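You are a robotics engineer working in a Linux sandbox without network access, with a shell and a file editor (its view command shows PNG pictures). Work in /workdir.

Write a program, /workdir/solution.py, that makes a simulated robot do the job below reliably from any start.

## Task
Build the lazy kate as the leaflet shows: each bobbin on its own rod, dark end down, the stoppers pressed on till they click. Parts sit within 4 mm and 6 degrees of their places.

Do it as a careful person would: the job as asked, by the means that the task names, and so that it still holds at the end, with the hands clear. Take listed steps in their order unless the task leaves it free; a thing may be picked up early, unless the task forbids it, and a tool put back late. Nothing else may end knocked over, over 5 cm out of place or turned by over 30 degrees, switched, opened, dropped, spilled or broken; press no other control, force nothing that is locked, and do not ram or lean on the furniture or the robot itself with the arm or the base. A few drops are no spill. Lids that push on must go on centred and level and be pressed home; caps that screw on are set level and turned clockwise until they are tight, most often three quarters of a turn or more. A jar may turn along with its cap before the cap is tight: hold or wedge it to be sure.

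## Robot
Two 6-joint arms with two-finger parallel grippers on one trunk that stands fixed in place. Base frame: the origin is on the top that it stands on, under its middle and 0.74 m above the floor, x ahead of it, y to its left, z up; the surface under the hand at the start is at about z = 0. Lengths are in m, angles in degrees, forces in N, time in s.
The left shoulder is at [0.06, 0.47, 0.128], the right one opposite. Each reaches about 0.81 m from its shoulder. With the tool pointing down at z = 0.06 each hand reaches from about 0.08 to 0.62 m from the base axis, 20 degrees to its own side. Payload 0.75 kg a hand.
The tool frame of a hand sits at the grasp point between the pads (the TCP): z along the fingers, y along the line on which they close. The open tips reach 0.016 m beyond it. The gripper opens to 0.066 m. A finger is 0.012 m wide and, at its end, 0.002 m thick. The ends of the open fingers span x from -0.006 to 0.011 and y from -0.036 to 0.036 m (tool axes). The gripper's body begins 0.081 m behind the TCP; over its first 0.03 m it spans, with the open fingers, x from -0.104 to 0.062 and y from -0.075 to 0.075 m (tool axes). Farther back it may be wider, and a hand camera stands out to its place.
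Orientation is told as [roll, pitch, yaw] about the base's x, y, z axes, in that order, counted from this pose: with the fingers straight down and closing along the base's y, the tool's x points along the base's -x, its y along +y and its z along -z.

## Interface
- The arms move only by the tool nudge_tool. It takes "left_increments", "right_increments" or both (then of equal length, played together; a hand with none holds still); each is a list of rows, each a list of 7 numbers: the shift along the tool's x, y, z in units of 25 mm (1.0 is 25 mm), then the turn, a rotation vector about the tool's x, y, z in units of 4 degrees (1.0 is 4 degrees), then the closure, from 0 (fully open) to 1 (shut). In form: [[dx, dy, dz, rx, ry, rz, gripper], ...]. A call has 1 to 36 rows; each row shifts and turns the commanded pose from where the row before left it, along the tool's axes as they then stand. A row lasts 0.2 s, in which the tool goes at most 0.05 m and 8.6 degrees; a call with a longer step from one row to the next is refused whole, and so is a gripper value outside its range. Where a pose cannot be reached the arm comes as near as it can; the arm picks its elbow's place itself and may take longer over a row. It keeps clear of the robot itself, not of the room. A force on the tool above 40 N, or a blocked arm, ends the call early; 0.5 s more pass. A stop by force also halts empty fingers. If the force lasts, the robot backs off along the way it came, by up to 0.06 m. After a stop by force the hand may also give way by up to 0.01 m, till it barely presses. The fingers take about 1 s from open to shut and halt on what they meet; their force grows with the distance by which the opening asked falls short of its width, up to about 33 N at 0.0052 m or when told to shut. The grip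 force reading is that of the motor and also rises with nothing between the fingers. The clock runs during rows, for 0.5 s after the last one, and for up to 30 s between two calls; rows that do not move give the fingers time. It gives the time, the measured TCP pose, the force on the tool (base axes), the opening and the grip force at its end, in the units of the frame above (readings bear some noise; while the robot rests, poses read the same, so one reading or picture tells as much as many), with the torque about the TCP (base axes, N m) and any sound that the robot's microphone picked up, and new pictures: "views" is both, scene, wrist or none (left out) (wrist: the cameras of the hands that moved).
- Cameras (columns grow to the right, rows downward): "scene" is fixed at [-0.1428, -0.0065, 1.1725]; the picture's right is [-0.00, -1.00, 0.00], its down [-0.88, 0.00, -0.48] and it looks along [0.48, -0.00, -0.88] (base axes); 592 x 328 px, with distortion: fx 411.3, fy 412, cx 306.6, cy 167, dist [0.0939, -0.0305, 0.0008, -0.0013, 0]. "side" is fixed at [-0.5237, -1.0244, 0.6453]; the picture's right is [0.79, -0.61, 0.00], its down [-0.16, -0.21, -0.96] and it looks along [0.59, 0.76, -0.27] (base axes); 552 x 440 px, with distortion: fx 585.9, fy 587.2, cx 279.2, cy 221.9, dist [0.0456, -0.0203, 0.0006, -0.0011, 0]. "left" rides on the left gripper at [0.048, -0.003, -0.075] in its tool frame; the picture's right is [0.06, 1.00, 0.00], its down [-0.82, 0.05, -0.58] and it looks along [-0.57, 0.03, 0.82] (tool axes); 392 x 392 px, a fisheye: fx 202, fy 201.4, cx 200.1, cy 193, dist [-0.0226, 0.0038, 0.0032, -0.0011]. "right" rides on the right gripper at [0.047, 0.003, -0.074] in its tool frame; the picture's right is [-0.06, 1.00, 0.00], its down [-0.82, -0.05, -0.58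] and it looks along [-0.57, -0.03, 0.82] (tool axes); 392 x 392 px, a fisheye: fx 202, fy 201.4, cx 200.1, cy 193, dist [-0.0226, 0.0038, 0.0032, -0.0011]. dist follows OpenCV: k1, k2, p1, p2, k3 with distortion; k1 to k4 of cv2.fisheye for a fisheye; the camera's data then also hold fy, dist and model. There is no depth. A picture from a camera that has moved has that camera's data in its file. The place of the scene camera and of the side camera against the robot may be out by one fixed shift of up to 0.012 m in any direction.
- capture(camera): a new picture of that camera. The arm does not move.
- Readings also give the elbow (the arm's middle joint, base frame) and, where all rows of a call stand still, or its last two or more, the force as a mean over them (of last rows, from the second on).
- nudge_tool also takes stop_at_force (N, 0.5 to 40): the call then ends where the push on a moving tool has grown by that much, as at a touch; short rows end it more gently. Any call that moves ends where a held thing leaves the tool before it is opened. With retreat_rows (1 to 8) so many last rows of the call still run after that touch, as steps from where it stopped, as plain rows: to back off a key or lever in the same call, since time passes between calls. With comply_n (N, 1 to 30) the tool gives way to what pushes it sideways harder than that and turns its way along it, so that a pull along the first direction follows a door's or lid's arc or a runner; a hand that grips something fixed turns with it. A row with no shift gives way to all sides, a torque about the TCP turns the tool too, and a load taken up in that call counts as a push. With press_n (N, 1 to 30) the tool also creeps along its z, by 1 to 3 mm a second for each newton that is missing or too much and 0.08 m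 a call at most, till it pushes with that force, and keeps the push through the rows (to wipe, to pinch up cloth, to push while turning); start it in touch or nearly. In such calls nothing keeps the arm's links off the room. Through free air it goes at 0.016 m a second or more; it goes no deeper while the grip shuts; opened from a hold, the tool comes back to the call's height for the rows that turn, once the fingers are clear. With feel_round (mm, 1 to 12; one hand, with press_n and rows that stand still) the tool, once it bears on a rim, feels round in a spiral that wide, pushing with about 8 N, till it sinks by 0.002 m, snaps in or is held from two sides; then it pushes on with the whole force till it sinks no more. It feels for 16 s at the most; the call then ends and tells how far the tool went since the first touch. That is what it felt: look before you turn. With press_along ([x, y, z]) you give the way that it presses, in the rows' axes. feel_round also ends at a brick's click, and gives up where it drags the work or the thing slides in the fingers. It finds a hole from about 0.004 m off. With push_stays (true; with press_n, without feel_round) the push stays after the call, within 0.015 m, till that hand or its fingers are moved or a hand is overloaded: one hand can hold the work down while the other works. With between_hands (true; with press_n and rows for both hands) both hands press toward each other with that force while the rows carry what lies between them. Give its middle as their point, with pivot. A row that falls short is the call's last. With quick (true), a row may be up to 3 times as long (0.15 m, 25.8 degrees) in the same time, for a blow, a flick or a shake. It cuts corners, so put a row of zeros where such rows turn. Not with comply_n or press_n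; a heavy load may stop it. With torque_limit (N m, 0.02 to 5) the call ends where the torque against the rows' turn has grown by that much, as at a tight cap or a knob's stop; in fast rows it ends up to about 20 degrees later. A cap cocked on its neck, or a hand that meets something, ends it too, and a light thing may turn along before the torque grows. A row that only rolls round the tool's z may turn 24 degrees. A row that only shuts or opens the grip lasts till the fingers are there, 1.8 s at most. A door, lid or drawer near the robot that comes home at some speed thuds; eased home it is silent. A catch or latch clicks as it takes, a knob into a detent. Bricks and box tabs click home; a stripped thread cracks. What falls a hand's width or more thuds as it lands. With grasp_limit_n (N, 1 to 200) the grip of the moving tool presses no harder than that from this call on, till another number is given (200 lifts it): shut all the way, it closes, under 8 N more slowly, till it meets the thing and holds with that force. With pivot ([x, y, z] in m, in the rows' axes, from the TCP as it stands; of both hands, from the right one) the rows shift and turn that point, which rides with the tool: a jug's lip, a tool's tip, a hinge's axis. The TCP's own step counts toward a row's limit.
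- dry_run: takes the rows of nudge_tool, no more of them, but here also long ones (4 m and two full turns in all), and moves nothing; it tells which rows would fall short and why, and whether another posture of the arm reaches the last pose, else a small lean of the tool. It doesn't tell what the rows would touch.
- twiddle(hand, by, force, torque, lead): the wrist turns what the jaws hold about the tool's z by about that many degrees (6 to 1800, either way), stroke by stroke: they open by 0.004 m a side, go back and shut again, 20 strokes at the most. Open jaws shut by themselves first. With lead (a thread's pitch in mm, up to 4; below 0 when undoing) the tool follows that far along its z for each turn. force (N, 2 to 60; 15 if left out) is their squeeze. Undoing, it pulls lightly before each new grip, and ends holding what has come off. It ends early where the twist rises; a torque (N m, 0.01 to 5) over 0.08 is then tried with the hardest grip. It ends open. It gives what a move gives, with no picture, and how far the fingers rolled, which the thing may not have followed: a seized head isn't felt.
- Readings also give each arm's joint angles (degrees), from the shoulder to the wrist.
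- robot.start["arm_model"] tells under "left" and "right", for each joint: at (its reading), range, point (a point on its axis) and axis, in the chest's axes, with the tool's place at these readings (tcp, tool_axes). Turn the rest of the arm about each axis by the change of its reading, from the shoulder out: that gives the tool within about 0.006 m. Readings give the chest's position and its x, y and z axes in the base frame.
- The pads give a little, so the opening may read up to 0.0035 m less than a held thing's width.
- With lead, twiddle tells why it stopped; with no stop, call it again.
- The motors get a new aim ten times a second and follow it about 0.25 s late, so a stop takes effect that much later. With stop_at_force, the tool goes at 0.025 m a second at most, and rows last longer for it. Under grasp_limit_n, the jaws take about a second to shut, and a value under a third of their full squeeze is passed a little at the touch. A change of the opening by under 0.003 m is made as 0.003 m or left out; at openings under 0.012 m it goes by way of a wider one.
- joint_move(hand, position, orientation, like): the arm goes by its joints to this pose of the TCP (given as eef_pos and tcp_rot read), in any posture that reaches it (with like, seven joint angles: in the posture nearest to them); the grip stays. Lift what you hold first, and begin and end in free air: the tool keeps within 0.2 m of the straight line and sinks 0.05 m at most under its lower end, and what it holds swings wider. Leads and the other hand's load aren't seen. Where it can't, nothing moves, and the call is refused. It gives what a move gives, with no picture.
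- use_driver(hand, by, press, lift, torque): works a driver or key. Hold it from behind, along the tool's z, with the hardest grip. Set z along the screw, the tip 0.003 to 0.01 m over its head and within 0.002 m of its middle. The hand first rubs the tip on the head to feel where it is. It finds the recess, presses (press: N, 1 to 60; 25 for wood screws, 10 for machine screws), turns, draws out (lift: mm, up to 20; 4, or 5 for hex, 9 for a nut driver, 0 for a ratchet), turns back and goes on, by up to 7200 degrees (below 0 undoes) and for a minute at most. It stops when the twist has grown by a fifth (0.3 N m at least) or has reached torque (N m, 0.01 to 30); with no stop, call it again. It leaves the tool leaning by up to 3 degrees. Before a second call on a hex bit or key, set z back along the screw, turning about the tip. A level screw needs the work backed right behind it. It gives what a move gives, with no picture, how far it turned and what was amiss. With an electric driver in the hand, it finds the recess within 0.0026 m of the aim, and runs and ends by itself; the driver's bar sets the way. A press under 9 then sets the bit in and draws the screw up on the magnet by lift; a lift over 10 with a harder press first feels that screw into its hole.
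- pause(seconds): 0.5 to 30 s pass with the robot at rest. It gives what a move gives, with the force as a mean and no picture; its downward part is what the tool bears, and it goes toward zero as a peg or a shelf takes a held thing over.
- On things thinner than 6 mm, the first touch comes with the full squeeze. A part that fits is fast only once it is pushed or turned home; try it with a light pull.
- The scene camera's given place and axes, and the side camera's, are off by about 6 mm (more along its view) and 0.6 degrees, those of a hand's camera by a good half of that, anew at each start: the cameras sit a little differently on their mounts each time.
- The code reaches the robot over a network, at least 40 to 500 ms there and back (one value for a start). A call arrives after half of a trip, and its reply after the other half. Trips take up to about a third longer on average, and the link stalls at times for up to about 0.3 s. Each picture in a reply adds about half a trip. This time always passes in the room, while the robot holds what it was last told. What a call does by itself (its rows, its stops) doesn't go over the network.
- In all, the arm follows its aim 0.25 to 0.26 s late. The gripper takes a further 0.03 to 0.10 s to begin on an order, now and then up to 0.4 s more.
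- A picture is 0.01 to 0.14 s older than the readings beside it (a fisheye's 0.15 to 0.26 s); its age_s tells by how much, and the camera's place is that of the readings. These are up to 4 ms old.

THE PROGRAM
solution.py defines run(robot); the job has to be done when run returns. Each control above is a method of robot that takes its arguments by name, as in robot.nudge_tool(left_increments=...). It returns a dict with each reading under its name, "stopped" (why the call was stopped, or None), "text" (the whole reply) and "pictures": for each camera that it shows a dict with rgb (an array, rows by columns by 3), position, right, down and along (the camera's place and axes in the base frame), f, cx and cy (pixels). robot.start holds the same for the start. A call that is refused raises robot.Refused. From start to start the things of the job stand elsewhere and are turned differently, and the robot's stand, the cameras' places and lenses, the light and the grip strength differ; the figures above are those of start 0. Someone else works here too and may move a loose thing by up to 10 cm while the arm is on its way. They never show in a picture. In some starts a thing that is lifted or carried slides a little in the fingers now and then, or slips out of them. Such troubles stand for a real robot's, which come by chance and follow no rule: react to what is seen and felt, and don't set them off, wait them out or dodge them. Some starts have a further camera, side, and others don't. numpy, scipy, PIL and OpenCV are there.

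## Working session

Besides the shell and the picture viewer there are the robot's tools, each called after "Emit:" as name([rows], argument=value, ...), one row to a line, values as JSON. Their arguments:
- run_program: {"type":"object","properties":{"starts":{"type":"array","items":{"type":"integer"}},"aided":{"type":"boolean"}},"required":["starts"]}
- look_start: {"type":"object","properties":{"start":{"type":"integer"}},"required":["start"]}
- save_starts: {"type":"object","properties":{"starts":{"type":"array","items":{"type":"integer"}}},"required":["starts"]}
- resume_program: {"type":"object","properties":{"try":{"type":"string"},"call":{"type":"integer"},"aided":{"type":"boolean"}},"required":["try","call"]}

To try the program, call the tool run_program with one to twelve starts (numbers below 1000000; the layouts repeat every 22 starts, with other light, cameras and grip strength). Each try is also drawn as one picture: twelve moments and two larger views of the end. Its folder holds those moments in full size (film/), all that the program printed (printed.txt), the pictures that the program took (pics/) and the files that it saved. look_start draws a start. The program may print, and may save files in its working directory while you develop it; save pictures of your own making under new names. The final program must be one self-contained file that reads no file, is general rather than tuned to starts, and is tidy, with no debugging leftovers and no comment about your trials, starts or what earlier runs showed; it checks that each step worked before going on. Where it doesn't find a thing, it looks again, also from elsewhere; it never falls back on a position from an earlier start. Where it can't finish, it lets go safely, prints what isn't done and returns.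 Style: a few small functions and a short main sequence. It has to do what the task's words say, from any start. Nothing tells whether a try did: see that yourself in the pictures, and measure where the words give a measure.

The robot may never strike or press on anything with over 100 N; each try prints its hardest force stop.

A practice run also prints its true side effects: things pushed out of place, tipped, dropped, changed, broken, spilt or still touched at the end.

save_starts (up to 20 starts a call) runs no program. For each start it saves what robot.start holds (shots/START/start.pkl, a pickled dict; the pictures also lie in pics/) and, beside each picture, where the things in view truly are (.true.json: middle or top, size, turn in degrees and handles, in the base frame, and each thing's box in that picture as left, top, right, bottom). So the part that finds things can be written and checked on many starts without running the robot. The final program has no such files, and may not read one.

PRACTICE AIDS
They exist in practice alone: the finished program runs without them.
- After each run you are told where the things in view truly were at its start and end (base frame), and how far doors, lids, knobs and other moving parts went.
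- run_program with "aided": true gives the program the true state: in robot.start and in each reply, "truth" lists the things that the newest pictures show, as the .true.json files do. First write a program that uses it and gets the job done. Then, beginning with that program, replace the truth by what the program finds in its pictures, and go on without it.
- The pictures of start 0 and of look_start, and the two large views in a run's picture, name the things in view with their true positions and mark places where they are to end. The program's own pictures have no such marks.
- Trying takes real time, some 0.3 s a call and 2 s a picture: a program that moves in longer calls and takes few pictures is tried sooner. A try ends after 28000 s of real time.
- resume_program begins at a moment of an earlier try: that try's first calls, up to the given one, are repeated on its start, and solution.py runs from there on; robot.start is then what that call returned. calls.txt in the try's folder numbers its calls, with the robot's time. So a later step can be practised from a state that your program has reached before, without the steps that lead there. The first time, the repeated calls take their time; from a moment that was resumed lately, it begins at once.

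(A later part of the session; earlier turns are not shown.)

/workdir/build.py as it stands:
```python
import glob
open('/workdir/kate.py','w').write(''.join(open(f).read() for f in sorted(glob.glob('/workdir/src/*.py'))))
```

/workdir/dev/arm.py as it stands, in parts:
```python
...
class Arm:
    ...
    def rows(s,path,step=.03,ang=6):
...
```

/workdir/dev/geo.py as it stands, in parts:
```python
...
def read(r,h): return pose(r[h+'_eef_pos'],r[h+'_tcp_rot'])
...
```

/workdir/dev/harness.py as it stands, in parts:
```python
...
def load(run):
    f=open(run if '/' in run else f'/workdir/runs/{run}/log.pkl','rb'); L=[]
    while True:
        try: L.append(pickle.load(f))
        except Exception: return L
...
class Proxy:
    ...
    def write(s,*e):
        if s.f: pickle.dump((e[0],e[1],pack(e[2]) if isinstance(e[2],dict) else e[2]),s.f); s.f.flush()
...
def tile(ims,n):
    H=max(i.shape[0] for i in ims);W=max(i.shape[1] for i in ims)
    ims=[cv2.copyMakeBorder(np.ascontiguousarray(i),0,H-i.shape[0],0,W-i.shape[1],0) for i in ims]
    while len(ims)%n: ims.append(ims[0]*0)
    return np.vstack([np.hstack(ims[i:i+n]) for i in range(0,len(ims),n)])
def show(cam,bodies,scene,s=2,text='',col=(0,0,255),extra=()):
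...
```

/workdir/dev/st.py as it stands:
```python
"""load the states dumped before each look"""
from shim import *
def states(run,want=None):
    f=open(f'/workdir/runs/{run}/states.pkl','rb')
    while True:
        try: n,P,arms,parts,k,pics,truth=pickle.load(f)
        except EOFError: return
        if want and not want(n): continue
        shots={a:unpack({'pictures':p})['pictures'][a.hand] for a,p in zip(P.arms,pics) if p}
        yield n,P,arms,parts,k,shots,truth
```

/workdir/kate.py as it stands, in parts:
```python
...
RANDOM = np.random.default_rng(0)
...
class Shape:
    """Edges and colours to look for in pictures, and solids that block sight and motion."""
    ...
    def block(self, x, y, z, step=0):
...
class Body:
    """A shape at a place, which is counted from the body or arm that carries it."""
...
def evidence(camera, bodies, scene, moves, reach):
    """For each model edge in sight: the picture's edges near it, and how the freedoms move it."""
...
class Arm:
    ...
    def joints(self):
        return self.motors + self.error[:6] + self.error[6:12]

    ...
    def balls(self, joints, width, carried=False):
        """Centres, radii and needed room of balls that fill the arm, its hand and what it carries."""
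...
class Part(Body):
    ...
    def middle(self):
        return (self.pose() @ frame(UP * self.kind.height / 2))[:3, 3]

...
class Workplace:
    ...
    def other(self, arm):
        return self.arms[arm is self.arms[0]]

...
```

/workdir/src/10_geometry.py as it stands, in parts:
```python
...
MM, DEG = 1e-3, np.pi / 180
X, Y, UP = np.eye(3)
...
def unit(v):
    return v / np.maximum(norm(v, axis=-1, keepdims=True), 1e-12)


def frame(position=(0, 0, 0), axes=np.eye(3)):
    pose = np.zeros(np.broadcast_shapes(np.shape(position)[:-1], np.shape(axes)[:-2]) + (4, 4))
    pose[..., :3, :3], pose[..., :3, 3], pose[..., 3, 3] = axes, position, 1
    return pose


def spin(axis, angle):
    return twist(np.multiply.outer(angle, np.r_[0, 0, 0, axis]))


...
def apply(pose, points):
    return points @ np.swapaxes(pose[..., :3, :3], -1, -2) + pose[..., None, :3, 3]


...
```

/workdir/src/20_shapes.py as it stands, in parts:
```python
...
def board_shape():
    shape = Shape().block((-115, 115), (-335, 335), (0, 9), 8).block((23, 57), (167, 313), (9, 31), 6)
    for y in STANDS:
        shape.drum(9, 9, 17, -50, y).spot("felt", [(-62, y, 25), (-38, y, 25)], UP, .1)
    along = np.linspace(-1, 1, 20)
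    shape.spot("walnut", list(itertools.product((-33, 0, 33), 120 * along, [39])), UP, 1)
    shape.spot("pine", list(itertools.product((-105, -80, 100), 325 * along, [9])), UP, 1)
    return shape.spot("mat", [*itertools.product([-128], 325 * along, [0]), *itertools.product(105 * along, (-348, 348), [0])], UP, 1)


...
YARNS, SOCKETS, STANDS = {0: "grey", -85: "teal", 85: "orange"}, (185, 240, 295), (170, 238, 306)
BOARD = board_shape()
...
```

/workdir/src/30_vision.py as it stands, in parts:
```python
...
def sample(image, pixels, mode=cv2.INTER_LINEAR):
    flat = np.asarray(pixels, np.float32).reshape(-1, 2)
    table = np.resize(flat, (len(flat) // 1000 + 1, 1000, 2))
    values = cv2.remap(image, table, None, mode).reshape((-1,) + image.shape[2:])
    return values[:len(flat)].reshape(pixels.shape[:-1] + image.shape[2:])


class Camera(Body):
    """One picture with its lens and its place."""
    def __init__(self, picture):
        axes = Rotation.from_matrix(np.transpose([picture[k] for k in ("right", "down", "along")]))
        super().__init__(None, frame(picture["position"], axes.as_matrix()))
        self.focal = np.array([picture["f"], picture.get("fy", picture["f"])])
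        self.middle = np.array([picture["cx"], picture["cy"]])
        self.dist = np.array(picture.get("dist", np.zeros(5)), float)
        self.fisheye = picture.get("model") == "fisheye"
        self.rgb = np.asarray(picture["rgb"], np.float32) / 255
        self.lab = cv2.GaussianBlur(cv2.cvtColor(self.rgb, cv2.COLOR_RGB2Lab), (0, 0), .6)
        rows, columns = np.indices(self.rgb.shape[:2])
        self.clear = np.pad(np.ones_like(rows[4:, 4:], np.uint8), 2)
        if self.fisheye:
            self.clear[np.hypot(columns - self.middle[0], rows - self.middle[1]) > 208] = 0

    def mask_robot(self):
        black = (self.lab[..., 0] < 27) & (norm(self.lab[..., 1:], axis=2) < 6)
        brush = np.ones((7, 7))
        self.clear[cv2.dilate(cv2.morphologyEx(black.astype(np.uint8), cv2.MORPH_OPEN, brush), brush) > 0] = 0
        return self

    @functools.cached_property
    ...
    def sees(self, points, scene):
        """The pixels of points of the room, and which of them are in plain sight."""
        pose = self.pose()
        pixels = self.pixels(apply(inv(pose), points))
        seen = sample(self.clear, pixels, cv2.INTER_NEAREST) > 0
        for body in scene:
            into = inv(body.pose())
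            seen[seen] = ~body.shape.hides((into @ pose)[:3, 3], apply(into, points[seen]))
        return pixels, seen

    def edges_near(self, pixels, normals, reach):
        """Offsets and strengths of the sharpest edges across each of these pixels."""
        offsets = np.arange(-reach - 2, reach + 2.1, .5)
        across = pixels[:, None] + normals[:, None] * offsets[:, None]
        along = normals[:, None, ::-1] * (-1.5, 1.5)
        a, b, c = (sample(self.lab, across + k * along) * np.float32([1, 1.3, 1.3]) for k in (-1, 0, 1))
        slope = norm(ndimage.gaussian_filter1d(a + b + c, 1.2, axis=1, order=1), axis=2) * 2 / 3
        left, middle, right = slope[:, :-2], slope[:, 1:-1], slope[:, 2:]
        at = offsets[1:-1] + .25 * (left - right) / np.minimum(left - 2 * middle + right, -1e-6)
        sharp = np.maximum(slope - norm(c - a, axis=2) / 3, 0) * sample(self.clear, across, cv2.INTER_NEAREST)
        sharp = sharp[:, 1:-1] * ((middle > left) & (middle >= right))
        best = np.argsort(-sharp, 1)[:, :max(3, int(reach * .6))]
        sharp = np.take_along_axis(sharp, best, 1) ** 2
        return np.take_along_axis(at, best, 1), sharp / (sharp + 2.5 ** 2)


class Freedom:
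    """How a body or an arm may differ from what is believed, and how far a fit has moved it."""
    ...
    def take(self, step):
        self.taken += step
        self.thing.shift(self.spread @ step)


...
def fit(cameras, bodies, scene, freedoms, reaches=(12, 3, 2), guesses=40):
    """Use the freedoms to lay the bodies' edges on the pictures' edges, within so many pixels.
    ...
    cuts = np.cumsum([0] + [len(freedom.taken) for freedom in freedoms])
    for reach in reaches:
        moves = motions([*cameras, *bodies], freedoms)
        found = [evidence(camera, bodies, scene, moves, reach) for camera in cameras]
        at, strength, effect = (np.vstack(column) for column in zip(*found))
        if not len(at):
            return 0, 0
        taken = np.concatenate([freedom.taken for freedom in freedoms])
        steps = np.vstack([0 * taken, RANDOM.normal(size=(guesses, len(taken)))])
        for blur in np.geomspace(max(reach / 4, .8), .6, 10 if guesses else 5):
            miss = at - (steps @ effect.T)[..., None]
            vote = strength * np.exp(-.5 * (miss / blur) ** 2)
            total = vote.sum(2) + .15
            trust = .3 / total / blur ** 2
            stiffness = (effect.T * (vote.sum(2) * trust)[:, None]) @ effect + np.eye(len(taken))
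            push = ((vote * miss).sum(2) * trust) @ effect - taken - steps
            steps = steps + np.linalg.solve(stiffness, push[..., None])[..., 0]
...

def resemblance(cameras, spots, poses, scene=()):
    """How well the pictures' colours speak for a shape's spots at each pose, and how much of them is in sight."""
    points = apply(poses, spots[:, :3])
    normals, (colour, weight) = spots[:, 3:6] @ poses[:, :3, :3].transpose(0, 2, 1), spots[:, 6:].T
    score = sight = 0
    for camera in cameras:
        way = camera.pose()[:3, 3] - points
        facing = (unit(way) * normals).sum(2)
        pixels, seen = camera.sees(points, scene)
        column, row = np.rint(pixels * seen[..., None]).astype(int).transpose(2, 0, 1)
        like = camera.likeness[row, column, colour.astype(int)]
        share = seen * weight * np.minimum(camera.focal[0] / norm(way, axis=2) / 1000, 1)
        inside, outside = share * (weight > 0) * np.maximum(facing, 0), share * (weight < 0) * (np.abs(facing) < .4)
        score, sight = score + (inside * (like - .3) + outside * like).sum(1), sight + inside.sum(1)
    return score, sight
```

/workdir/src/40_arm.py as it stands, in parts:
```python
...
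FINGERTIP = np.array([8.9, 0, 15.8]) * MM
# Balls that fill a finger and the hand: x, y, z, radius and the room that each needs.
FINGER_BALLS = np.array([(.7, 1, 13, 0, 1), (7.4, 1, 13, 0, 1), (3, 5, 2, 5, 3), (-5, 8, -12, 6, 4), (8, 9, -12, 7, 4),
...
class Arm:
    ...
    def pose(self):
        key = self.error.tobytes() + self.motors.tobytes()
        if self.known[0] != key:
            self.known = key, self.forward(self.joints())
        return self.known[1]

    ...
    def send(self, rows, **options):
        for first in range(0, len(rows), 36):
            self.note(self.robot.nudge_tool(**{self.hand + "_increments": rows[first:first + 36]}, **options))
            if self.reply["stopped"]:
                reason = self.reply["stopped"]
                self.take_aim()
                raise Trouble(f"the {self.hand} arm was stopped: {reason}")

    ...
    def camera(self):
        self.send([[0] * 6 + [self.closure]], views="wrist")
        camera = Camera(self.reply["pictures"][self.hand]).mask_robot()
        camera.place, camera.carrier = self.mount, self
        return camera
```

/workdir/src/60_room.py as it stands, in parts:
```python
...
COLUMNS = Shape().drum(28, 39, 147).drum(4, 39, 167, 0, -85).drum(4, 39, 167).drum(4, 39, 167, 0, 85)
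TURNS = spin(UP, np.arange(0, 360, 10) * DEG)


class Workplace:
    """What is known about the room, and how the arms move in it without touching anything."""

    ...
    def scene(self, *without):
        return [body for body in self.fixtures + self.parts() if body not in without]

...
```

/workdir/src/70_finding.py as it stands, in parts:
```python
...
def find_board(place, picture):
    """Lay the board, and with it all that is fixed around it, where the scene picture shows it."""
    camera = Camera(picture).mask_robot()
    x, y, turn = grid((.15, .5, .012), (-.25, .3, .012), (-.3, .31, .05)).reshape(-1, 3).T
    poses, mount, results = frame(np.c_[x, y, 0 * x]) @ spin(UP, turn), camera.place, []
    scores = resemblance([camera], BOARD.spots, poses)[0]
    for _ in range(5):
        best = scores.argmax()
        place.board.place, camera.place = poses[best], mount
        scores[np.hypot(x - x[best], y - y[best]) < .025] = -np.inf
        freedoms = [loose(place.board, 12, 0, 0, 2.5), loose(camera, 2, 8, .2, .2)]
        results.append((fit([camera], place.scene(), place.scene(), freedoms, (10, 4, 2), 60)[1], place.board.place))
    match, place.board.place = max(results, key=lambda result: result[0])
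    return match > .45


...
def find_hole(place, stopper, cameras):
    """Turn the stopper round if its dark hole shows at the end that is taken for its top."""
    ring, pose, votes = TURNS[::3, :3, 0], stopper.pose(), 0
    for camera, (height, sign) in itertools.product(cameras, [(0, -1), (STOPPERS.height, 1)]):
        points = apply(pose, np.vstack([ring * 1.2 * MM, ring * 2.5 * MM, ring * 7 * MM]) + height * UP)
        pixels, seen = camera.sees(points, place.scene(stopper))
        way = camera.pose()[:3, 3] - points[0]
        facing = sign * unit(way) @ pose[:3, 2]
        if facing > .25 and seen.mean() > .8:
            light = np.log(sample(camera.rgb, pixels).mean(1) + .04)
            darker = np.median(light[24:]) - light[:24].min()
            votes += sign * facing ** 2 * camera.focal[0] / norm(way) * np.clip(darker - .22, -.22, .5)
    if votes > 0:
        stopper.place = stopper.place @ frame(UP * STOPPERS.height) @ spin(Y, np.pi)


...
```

View /workdir/v/a.jpg

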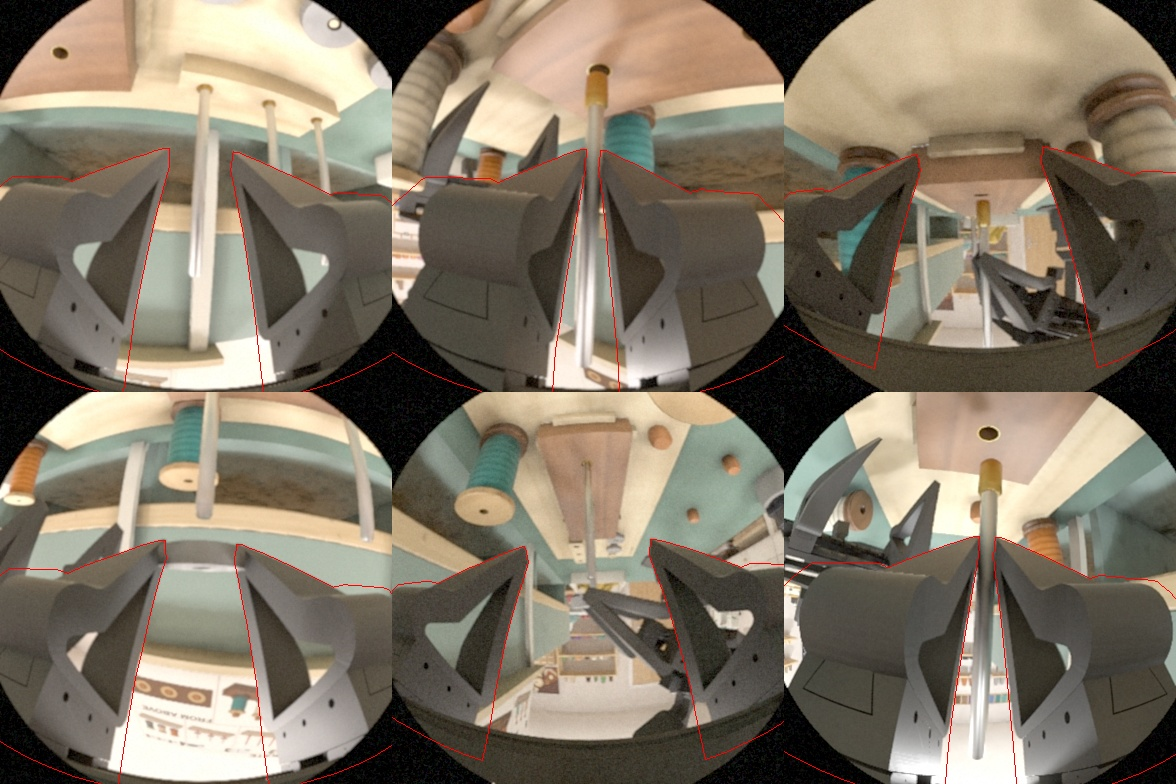

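```bash
cd /workdir; python3 - <<'E'
import re
s=open('src/30_vision.py').read()
s=s.replace('''        self.clear = np.pad(np.ones_like(rows[4:, 4:], np.uint8), 2)
        if self.fisheye:
            self.clear[np.hypot(columns - self.middle[0], rows - self.middle[1]) > 208] = 0

    def mask_robot(self):
        black = (self.lab[..., 0] < 27) & (norm(self.lab[..., 1:], axis=2) < 6)
        brush = np.ones((7, 7))
        self.clear[cv2.dilate(cv2.morphologyEx(black.astype(np.uint8), cv2.MORPH_OPEN, brush), brush) > 0] = 0
        return self
''','''        self.depth = np.pad(np.full_like(rows[4:, 4:], 9, np.float32), 2)
        if self.fisheye:
            self.depth[np.hypot(columns - self.middle[0], rows - self.middle[1]) > 208] = 0

    def mask_black(self):
        """Leave out the robot, known by its colour."""
        black = (self.lab[..., 0] < 27) & (norm(self.lab[..., 1:], axis=2) < 6)
        brush = np.ones((7, 7))
        self.depth[cv2.dilate(cv2.morphologyEx(black.astype(np.uint8), cv2.MORPH_OPEN, brush), brush) > 0] = 0
        return self

    def mask(self, outline, depth=0):
        """Leave out what lies behind an outline that is given in the camera's own frame."""
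        corners = [np.rint(self.pixels(outline)).astype(np.int32)]
        inside = cv2.polylines(cv2.fillPoly(np.zeros_like(self.depth), corners, 1), corners, True, 1, 3) > 0
        self.depth[inside] = np.minimum(self.depth[inside], depth)

    def mask_balls(self, centres, radii):
        for centre, radius in zip(apply(inv(self.pose()), centres), radii):
            if centre[2] > radius > 0:
                across = unit(np.cross(centre, X))
                self.mask(centre + radius * RING[:, :2] @ [across, np.cross(unit(centre), across)], norm(centre))
''')
s=s.replace('''        pixels = self.pixels(apply(inv(pose), points))
        seen = sample(self.clear, pixels, cv2.INTER_NEAREST) > 0
''','''        local = apply(inv(pose), points)
        pixels = self.pixels(local)
        seen = sample(self.depth, pixels, cv2.INTER_NEAREST) > norm(local, axis=-1)
''')
s=s.replace("* sample(self.clear, across, cv2.INTER_NEAREST)","* (sample(self.depth, across, cv2.INTER_NEAREST) > 0)")
open('src/30_vision.py','w').write(s)
s=open('src/10_geometry.py').read()
s+='''

TURNS = spin(UP, np.arange(0, 360, 10) * DEG)
RING = TURNS[::3, :3, 0]
'''
open('src/10_geometry.py','w').write(s)
s=open('src/60_room.py').read()
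s=s.replace("TURNS = spin(UP, np.arange(0, 360, 10) * DEG)\n","")
open('src/60_room.py','w').write(s)
s=open('src/70_finding.py').read()
s=s.replace("mask_robot","mask_black").replace("ring, pose, votes = TURNS[::3, :3, 0], stopper.pose(), 0","pose, votes = stopper.pose(), 0").replace("[ring * 1.2 * MM, ring * 2.5 * MM, ring * 7 * MM]","[RING * 1.2 * MM, RING * 2.5 * MM, RING * 7 * MM]")
open('src/70_finding.py','w').write(s)
s=open('src/40_arm.py').read()
s=s.replace('''# Balls that fill''','''FINGER = np.array([(-28, 7, -80), (-26, 6.7, -54), (-.8, 0, 15.8), (8.9, 0, 15.8), (8.9, 2.4, 15.8), (19, 23, -32),
                   (19, 50, -35), (18, 90, -70), (0, 50, -80)]) * MM
# Balls that fill''')
s=s.replace('''        self.send([[0] * 6 + [self.closure]], views="wrist")
        camera = Camera(self.reply["pictures"][self.hand]).mask_robot()
        camera.place, camera.carrier = self.mount, self
        return camera
''','''        self.send([[0] * 6 + [self.closure]], views="wrist")
        return self.view(self.reply["pictures"][self.hand])

    def view(self, picture):
        camera = Camera(picture)
        camera.place, camera.carrier = self.mount, self
        finger = np.linspace(FINGER[:-1], FINGER[1:], 6, axis=1).reshape(-1, 3) + Y * self.width / 2
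        for side in (-1, 1):
            camera.mask(apply(inv(self.mount), finger * (1, side, 1)))
        return camera
''')
open('src/40_arm.py','w').write(s)
E
python3 build.py; cat > dev/m2.py <<'E'
from st import *
def cle():
    s=Shape()
    for g in (-1,1):
        s.block((-30,30),sorted((g*131,g*139)),(9,19),4)
        for h in (-1,1): s.block(sorted((h*46,h*54)),sorted((g*60,g*120)),(9,19),4)
    return s
ims=[]
for run,ns in (('017_start7',(7,10,13,16,22,25,28,31)),):
  for n,P,arms,parts,k,shots,truth in states(run,lambda n:n in ns):
    for a,p in shots.items():
        c=a.view(p); f=Freedom(a,np.linalg.cholesky(a.spread)); r=fit([c],P.scene(),P.scene(),[f],(30,6,3,2),100)
        B=Body(cle(),frame(),P.board); im=show(c,[B],P.scene()+[B],3,str(n))
        u=c.pixels(apply(inv(c.pose()),P.base.pose()[None,:3,3]))[0]*3; x,y=np.clip(u-(290,190),0,(1176-580,1176-380)).astype(int)
        ims.append(im[y:y+380,x:x+580]); print(n,r)
cv2.imwrite('/workdir/v/a.jpg',tile([ims[i] for i in (0,1,2,3,5,6)],2))
E
cd dev; python3 m2.py
```

```text
7 (1097, np.float32(0.69012344))
7 (424, np.float32(0.55384666))
10 (716, np.float32(0.7331634))
13 (1131, np.float32(0.5997236))
16 (968, np.float32(0.6811107))
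22 (787, np.float32(0.7193035))
25 (460, np.float32(0.67134637))
28 (890, np.float32(0.7136591))
31 (976, np.float32(0.5686912))
```

View /workdir/v/a.jpg

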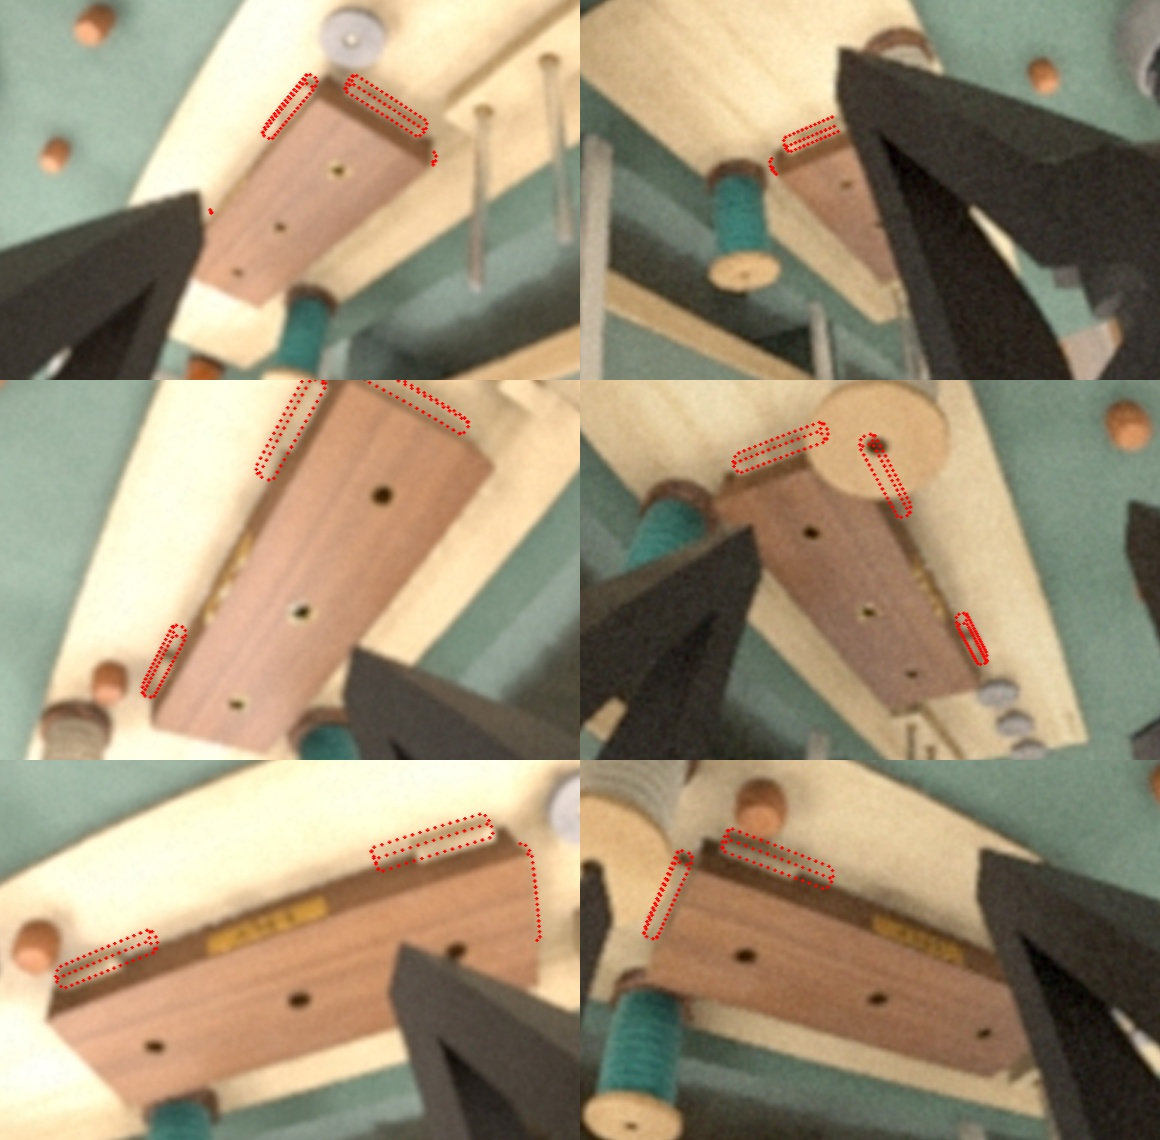

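```bash
cd /workdir; cat > dev/m3.py <<'E'
from st import *
def cle(gap,th,h,e,y0,y1):
    s=Shape()
    for g in (-1,1):
        s.block((-e,e),sorted((g*(130+gap),g*(130+gap+th))),(9,9+h),3.1)
        for k in (-1,1): s.block(sorted((k*(45+gap),k*(45+gap+th))),sorted((g*y0,g*y1)),(9,9+h),3.1)
    return s
V=[]
for run in ('017_start7','017_start10','017_start15','017_start18'):
  for n,P,arms,parts,k,shots,truth in states(run,lambda n:n<260 and (n<35 or n%4==0)):
    for a,p in shots.items():
        c=a.view(p); f=Freedom(a,np.linalg.cholesky(a.spread)); M=[b for b in P.scene() if not isinstance(b.carrier,Arm)]; r=fit([c],M,P.scene(),[f],(20,6,3,2),40)
        if r[1]>.55 and r[0]>400: c.put(c.pose()); V.append((c,P.board,P.scene()))
print(len(V))
def score(q):
    t=0;N=0
    for c,board,scene in V:
        B=Body(cle(*q),frame(),board); mv={B:np.zeros((6,1)),c:np.zeros((6,1))}
        at,s,_=evidence(c,[B],scene+[B],mv,2)
        t+=(s*np.exp(-.5*(at/.6)**2)).max(1).sum() if len(at) else 0; N+=len(at)
    return t/N
q=np.array([1,8,10,30,80,120.]); best=score(q)
for it in range(2):
  for i in range(6):
    for d in ((-2,-1,1,2) if it==0 else (-.5,.5)):
        for _ in range(4):
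            t=q.copy(); t[i]+=d; s=score(t)
            if s>best: q,best=t,s
            else: break
    print(i,q,best)
E
cd dev; time python3 m3.py
```

```text
87
0 [  0.   8.  10.  30.  80. 120.] 0.39086680978249816
1 [  0.   8.  10.  30.  80. 120.] 0.39086680978249816
2 [  0.   8.  11.  30.  80. 120.] 0.42590429783768274
3 [  0.   8.  11.  30.  80. 120.] 0.42590429783768274
4 [  0.   8.  11.  30.  81. 120.] 0.4282130944013673
5 [  0.   8.  11.  30.  81. 119.] 0.4287081980998878
0 [  0.5   8.   11.   30.   81.  119. ] 0.4360245290623423
1 [  0.5   8.   11.   30.   81.  119. ] 0.4360245290623423
2 [  0.5   8.   11.5  30.   81.  119. ] 0.4481112422556246
3 [  0.5   8.   11.5  29.5  81.  119. ] 0.44823266983781207
4 [  0.5   8.   11.5  29.5  81.  119. ] 0.44823266983781207
5 [  0.5   8.   11.5  29.5  81.  119.5] 0.4484924956213735
real	0m28.299s
user	0m30.017s
sys	0m0.508s
```

```bash
cd /workdir; python3 - <<'E'
s=open('src/20_shapes.py').read()
s=s.replace('''    for y in STANDS:
''','''    for end in np.array([[-1], [1]]):
        shape.block((-30, 30), sorted(end * (130.5, 138.5)), (9, 20.7), 10)
        for side in ((-53.5, -45.5), (45.5, 53.5)):
            shape.block(side, sorted(end * (80, 120)), (9, 20.7), 10)
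    for y in STANDS:
''')
open('src/20_shapes.py','w').write(s)
s=open('src/30_vision.py').read()
old=s[s.index('        steps = np.vstack([0 * taken'):s.index('def resemblance')]
new='''        steps = RANDOM.normal(size=(guesses + 1, len(taken))) * np.linspace(0, 2.5, guesses + 1)[:, None]
        coarsest = np.maximum(np.resize([.05, .3, .15] if guesses else .25, guesses + 1) * reach, .8)
        for blur in np.geomspace(coarsest, max(reach / 25, .6), 10 if guesses else 5)[..., None]:
            miss = at - (steps @ effect.T)[..., None].astype(np.float32)
            vote = strength * np.exp(miss * miss * np.float32(-.5 / blur[..., None] ** 2))
            total = vote.sum(2) + .15
            trust = .3 / total / blur ** 2
            stiffness = (effect.T * (vote.sum(2) * trust)[:, None]) @ effect + np.eye(len(taken))
            push = ((vote * miss).sum(2) * trust) @ effect - taken - steps
            steps = steps + np.linalg.solve(stiffness, push[..., None])[..., 0]
        best = (.3 * np.log(total).sum(1) - .5 * ((taken + steps) ** 2).sum(1)).argmax()
        doubt, guesses = inv(stiffness[best]), 0
        for freedom, a, b in zip(freedoms, cuts, cuts[1:]):
            freedom.take(steps[best, a:b])
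            freedom.doubt = doubt[a:b, a:b]
    return len(at), (strength * (np.abs(miss[best]) < 1)).max(1).mean()


'''
s=s.replace(old,new)
s=s.replace("return np.take_along_axis(at, best, 1), sharp / (sharp + 2.5 ** 2)","return np.float32([np.take_along_axis(at, best, 1), sharp / (sharp + 2.5 ** 2)])")
open('src/30_vision.py','w').write(s)
E
python3 build.py; cat > dev/m4.py <<'E'
from st import *
import copy
def fix(P):
    P.board.shape=BOARD
run=sys.argv[1]; N=int(sys.argv[2])
for n,P,arms,parts,k,shots,truth in states(run,lambda n:n<N):
    fix(P); out=[]
    for a,p in shots.items():
        c=a.view(p); o=P.other(a); c.mask_balls(*o.balls(o.joints(),o.width)[:2]); M=[b for b in P.scene(*parts) if not isinstance(b.carrier,Arm)]; e0=a.error.copy(); p0=a.pose()
        s=a.hand[0]
        for reaches,g in (((12,3,2),30),((24,6,3,2),45),((36,8,3,2),90)):
            a.error=e0.copy(); f=Freedom(a,np.linalg.cholesky(a.spread)); t=time.time(); r=fit([c],M,P.scene(),[f],reaches,g)
            s+=' | %4d %.2f d%4.1f z%4.1f'%(*r,norm((a.pose()-p0)[:3,3])*1e3,norm(f.taken))
        out.append(s+' %.1fs'%(time.time()-t))
    print('%3d'%n,'   '.join(out))
E
cd dev; python3 m4.py 017_start20 62; python3 m4.py 017_start7 130 | tail -28
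```

```text
  7 l | 1041 0.74 d10.2 z 0.8 | 1041 0.74 d10.2 z 0.8 | 1041 0.74 d10.2 z 0.8 0.2s   r |  661 0.52 d10.6 z 1.6 |  661 0.52 d10.6 z 1.6 |  661 0.53 d10.6 z 1.6 0.1s
 10 l |  678 0.80 d 2.7 z 0.9 |  679 0.80 d 2.7 z 0.9 |  679 0.80 d 2.7 z 0.9 0.1s
 13 r | 1159 0.67 d 9.1 z 1.6 | 1159 0.67 d 9.1 z 1.6 | 1159 0.67 d 9.1 z 1.6 0.2s
 16 l |  981 0.74 d 0.8 z 0.8 |  981 0.74 d 0.8 z 0.8 |  981 0.74 d 0.8 z 0.8 0.2s
 19 r |  326 0.75 d 0.8 z 0.6 |  326 0.76 d 0.8 z 0.6 |  326 0.76 d 0.8 z 0.6 0.1s
 22 l |  777 0.74 d 1.7 z 1.0 |  777 0.74 d 1.7 z 1.0 |  777 0.74 d 1.7 z 1.0 0.2s
 25 r |  575 0.71 d 2.3 z 1.0 |  575 0.71 d 2.3 z 1.1 |  575 0.71 d 2.3 z 1.1 0.1s
 28 l |  938 0.79 d 0.7 z 0.8 |  938 0.79 d 0.7 z 0.8 |  938 0.79 d 0.7 z 0.8 0.2s
 31 r | 1061 0.66 d 2.5 z 1.5 | 1061 0.66 d 2.5 z 1.5 | 1061 0.66 d 2.5 z 1.5 0.2s
 34 l |  807 0.77 d 0.3 z 0.3 |  807 0.77 d 0.3 z 0.3 |  807 0.77 d 0.3 z 0.3 0.2s
 37 r |  114 0.60 d 0.8 z 0.6 |  114 0.60 d 0.8 z 0.6 |  114 0.60 d 0.8 z 0.6 0.0s
 40 l |  317 0.67 d 0.5 z 0.8 |  318 0.66 d 0.5 z 0.8 |  317 0.67 d 0.5 z 0.8 0.1s
 42 l |  257 0.63 d 0.5 z 0.8 |  257 0.63 d 0.5 z 0.8 |  257 0.63 d 0.5 z 0.8 0.1s
 44 l |  233 0.62 d 0.9 z 1.0 |  233 0.62 d 0.9 z 1.0 |  233 0.62 d 0.9 z 1.0 0.1s
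 47 l |  265 0.59 d 0.7 z 0.6 |  265 0.59 d 0.7 z 0.6 |  265 0.59 d 0.7 z 0.6 0.1s
 53 l |   72 0.79 d 2.7 z 0.7 |   72 0.78 d 2.6 z 0.7 |   72 0.79 d 2.7 z 0.7 0.0s   r |  107 0.73 d 4.0 z 1.2 |  107 0.73 d 4.0 z 1.2 |  107 0.73 d 4.0 z 1.2 0.0s
 56 l |   66 0.81 d 1.9 z 0.7 |   67 0.82 d 1.9 z 0.7 |   66 0.81 d 1.9 z 0.7 0.0s   r |  122 0.67 d 0.5 z 0.8 |  122 0.67 d 0.4 z 0.8 |  122 0.67 d 0.4 z 0.8 0.0s
 59 l |   66 0.85 d 0.2 z 0.3 |   66 0.85 d 0.2 z 0.3 |   66 0.85 d 0.2 z 0.3 0.0s   r |  125 0.64 d 0.6 z 0.8 |  125 0.64 d 0.6 z 0.8 |  125 0.64 d 0.5 z 0.8 0.0s
 42 l |  269 0.66 d 1.4 z 1.3 |  269 0.65 d 1.4 z 1.3 |  269 0.65 d 1.4 z 1.3 0.1s
 44 l |  234 0.64 d 1.4 z 1.5 |  234 0.63 d 1.4 z 1.5 |  234 0.63 d 1.4 z 1.5 0.1s
 47 l |  280 0.63 d 1.7 z 0.7 |  280 0.63 d 1.7 z 0.7 |  280 0.63 d 1.7 z 0.7 0.1s
 51 l |   61 0.59 d 1.8 z 0.5 |   62 0.59 d 1.8 z 0.5 |   62 0.60 d 1.8 z 0.5 0.0s   r |  370 0.46 d 3.9 z 1.2 |  370 0.46 d 3.9 z 1.2 |  370 0.46 d 3.9 z 1.2 0.1s
 54 l |   67 0.66 d 1.7 z 0.7 |   67 0.66 d 1.7 z 0.7 |   67 0.66 d 1.7 z 0.7 0.0s   r |  322 0.47 d 0.5 z 0.8 |  322 0.47 d 0.5 z 0.8 |  322 0.47 d 0.5 z 0.8 0.1s
 57 l |   67 0.63 d 1.4 z 0.7 |   67 0.65 d 1.4 z 0.7 |   67 0.65 d 1.4 z 0.7 0.0s   r |  327 0.44 d 0.4 z 1.0 |  325 0.45 d 0.4 z 0.9 |  325 0.44 d 0.4 z 1.0 0.1s
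 60 l |   74 0.66 d 1.2 z 0.7 |   74 0.66 d 1.2 z 0.7 |   74 0.66 d 1.2 z 0.7 0.0s   r |  328 0.44 d 0.4 z 0.8 |  328 0.43 d 0.4 z 0.8 |  328 0.43 d 0.4 z 0.8 0.1s
 63 l |   62 0.63 d 1.5 z 0.9 |   66 0.66 d 3.3 z 1.9 |   66 0.66 d 3.3 z 1.9 0.0s   r |  320 0.47 d 0.3 z 0.9 |  320 0.47 d 0.4 z 1.0 |  320 0.47 d 0.3 z 0.9 0.1s
 66 l |   66 0.66 d 0.4 z 0.5 |   66 0.66 d 0.4 z 0.5 |   66 0.66 d 0.4 z 0.5 0.0s   r |  310 0.45 d 0.3 z 0.7 |  310 0.46 d 0.3 z 0.7 |  310 0.46 d 0.3 z 0.7 0.1s
 70 l |  212 0.67 d 1.6 z 1.0 |  212 0.67 d 1.6 z 1.0 |  212 0.67 d 1.6 z 1.0 0.1s   r |  510 0.53 d 0.3 z 1.0 |  510 0.53 d 0.3 z 1.0 |  510 0.53 d 0.3 z 1.0 0.1s
 73 l |  255 0.72 d 0.4 z 0.7 |  255 0.72 d 0.4 z 0.7 |  255 0.72 d 0.4 z 0.7 0.1s
 75 l |  190 0.65 d 1.3 z 1.4 |  190 0.65 d 1.3 z 1.4 |  190 0.65 d 1.3 z 1.3 0.0s
 77 l |  169 0.63 d 1.0 z 1.3 |  169 0.63 d 1.0 z 1.3 |  169 0.63 d 1.0 z 1.3 0.0s
 80 l |  175 0.63 d 1.5 z 1.0 |  175 0.63 d 1.5 z 1.0 |  175 0.63 d 1.5 z 1.0 0.0s
 86 l |  111 0.67 d 1.8 z 0.6 |  111 0.67 d 1.8 z 0.6 |  111 0.67 d 1.8 z 0.6 0.0s   r |  276 0.61 d 3.1 z 1.3 |  276 0.61 d 3.1 z 1.3 |  276 0.61 d 3.1 z 1.3 0.1s
 89 l |  100 0.65 d 1.1 z 0.8 |  100 0.66 d 1.1 z 0.8 |  100 0.65 d 1.1 z 0.8 0.0s   r |  278 0.60 d 0.6 z 1.2 |  278 0.60 d 0.6 z 1.2 |  278 0.60 d 0.6 z 1.2 0.1s
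 92 l |   81 0.71 d 0.8 z 0.5 |   81 0.71 d 0.8 z 0.5 |   81 0.71 d 0.8 z 0.5 0.0s   r |  278 0.62 d 0.4 z 0.8 |  278 0.62 d 0.4 z 0.8 |  278 0.61 d 0.4 z 0.8 0.1s
 95 l |   76 0.81 d 0.5 z 0.3 |   76 0.81 d 0.5 z 0.3 |   76 0.81 d 0.5 z 0.3 0.0s   r |  276 0.60 d 0.3 z 0.9 |  277 0.60 d 0.3 z 1.0 |  276 0.60 d 0.3 z 0.9 0.1s
 99 l |  291 0.76 d 0.8 z 0.6 |  291 0.76 d 0.8 z 0.6 |  291 0.76 d 0.7 z 0.6 0.1s   r |  374 0.61 d 0.4 z 1.0 |  374 0.61 d 0.4 z 1.0 |  374 0.60 d 0.4 z 1.0 0.1s
103 l |  643 0.66 d 2.2 z 0.8 |  643 0.66 d 2.2 z 0.8 |  644 0.66 d 2.2 z 0.8 0.1s
105 l |  570 0.66 d 0.7 z 1.1 |  570 0.66 d 0.7 z 1.1 |  570 0.66 d 0.7 z 1.1 0.1s
107 l |  418 0.66 d 1.1 z 1.3 |  418 0.66 d 1.1 z 1.3 |  418 0.66 d 1.1 z 1.3 0.1s
110 l |  637 0.65 d 0.7 z 1.5 |  637 0.65 d 0.7 z 1.5 |  637 0.65 d 0.7 z 1.5 0.1s
115 l |  227 0.73 d 3.5 z 1.3 |  227 0.73 d 3.5 z 1.3 |  227 0.73 d 3.5 z 1.3 0.1s   r |  261 0.70 d 2.4 z 1.0 |  261 0.70 d 2.4 z 1.0 |  261 0.70 d 2.4 z 1.0 0.1s
118 l |  209 0.79 d 2.0 z 1.1 |  209 0.79 d 2.0 z 1.1 |  209 0.79 d 2.0 z 1.1 0.1s   r |  260 0.70 d 0.4 z 0.7 |  260 0.70 d 0.4 z 0.7 |  260 0.70 d 0.4 z 0.7 0.1s
121 l |  188 0.73 d 1.4 z 0.7 |  188 0.73 d 1.4 z 0.7 |  188 0.73 d 1.4 z 0.7 0.1s   r |  258 0.67 d 0.1 z 0.4 |  258 0.66 d 0.1 z 0.4 |  258 0.66 d 0.1 z 0.4 0.1s
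124 l |  167 0.76 d 1.3 z 1.0 |  167 0.76 d 1.3 z 1.0 |  167 0.76 d 1.3 z 1.0 0.0s   r |  258 0.69 d 0.1 z 0.6 |  258 0.69 d 0.1 z 0.6 |  258 0.69 d 0.1 z 0.6 0.1s
128 l |  486 0.65 d 1.7 z 0.9 |  486 0.65 d 1.7 z 0.9 |  486 0.65 d 1.7 z 0.9 0.1s   r |  408 0.64 d 0.2 z 0.3 |  408 0.65 d 0.2 z 0.3 |  408 0.64 d 0.2 z 0.3 0.1s
```

```bash
cd /workdir; cat > dev/moves.py <<'E'
"""things that jump while no hand is near"""
from harness import *
import glob
def moves(run):
    L=load(run); last={}; out=[]; hands=None; names=('bobbin','stopper','rod','pad','base','board')
    for n,(nm,k,r) in enumerate(L):
        if not isinstance(r,dict): continue
        if 'left_eef_pos' in r: hands=np.array([r['left_eef_pos'],r['right_eef_pos']]); t=r['time']
        if r.get('stopped'): out.append(f'  {n} STOP {r["stopped"][:90]}')
        if r.get('heard'): out.append(f'  {n} heard {r["heard"]}')
        if not r.get('pictures'): continue
        for name in names:
            now=[np.array(x['centre']) for x in r.get('truth',[]) if name in x['name']]
            old=last.setdefault(name,[])
            for c in now:
                if not old or min(np.linalg.norm(c-o) for o in old)>.012:
                    d=np.linalg.norm(hands-c,axis=1).min()
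                    if n>8 and d>.075: out.append(f'  {n} t{t:.0f} {name} new at {c*1e3} hand {d*1e3:.0f} mm away')
                    old.append(c)
    return out
if __name__=='__main__':
  for d in sorted(glob.glob(f'/workdir/runs/{sys.argv[1]}*')):
    print(os.path.basename(d)); print('\n'.join(moves(d+'/log.pkl')[:int(sys.argv[2])]))
E
cd dev; python3 moves.py 017 7; python3 - <<'E'
from harness import *
L=load('017_start1'); print([ (t['name'],t['centre']) for t in L[0][2]['truth'] if 'bobbin' in t['name'] or 'stopper' in t['name']]); print(L[0][2]['truth'][0].keys())
E
```

```text
017_start0
  10 t22 base new at [325.  20.  24.] hand 287 mm away
  49 STOP stopped in row 31 (right hand): the force on the tool passed its limit at 47 N (the readin
017_start1
  52 t220 bobbin new at [155. -45.  26.] hand 109 mm away
  52 t220 board new at [ 195.   70. -287.] hand 367 mm away
017_start10
  52 t211 bobbin new at [ 225. -120.   32.] hand 84 mm away
  55 t216 board new at [ 195.   70. -287.] hand 368 mm away
  311 t720 pad new at [325. 155.  43.] hand 81 mm away
017_start12
  51 STOP stopped in row 35 (right hand): the force on the tool passed its limit at 48 N (the readin
017_start15
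  50 t217 bobbin new at [ 247. -134.   64.] hand 102 mm away
  50 t217 board new at [ 195.   70. -287.] hand 427 mm away
  79 t273 bobbin new at [ 238. -157.   59.] hand 309 mm away
  262 t728 pad new at [325. 154.  43.] hand 82 mm away
017_start16
  50 t207 bobbin new at [ 210. -223.   31.] hand 106 mm away
  50 t207 board new at [ 195.   20. -287.] hand 374 mm away
017_start18
  52 t213 bobbin new at [ 366. -148.   35.] hand 130 mm away
  71 t254 bobbin new at [ 394. -177.   35.] hand 344 mm away
  294 t714 pad new at [327. 154.  43.] hand 330 mm away
017_start19
  49 STOP stopped in row 30 (right hand): the force on the tool passed its limit at 45 N (the readin
017_start20
  40 t186 bobbin new at [647. 194. 157.] hand 326 mm away
017_start3
  50 STOP stopped in row 25 (right hand): the force on the tool passed its limit at 50 N (the readin
017_start5
  34 t145 bobbin new at [647. 194. 157.] hand 376 mm away
  49 STOP stopped in row 26 (right hand): the force on the tool passed its limit at 42 N (the readin
017_start7
  50 t221 board new at [ 195.   70. -287.] hand 393 mm away
  73 t266 bobbin new at [ 267. -149.   59.] hand 311 mm away
  206 t586 pad new at [325.  69.  43.] hand 90 mm away
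  248 t673 pad new at [326. 155.  43.] hand 93 mm away
[('spinning bobbin', [0.336, -0.258, 0.059]), ('spinning bobbin', [0.223, -0.082, 0.059]), ('spinning bobbin', [0.421, -0.085, 0.059]), ('wooden stopper', [0.134, 0.159, 0.013]), ('wooden stopper', [0.146, 0.035, 0.013]), ('wooden stopper', [0.3, -0.106, 0.022])]
dict_keys(['name', 'centre', 'size', 'yaw', 'tilt', 'foot_top_z'])
```

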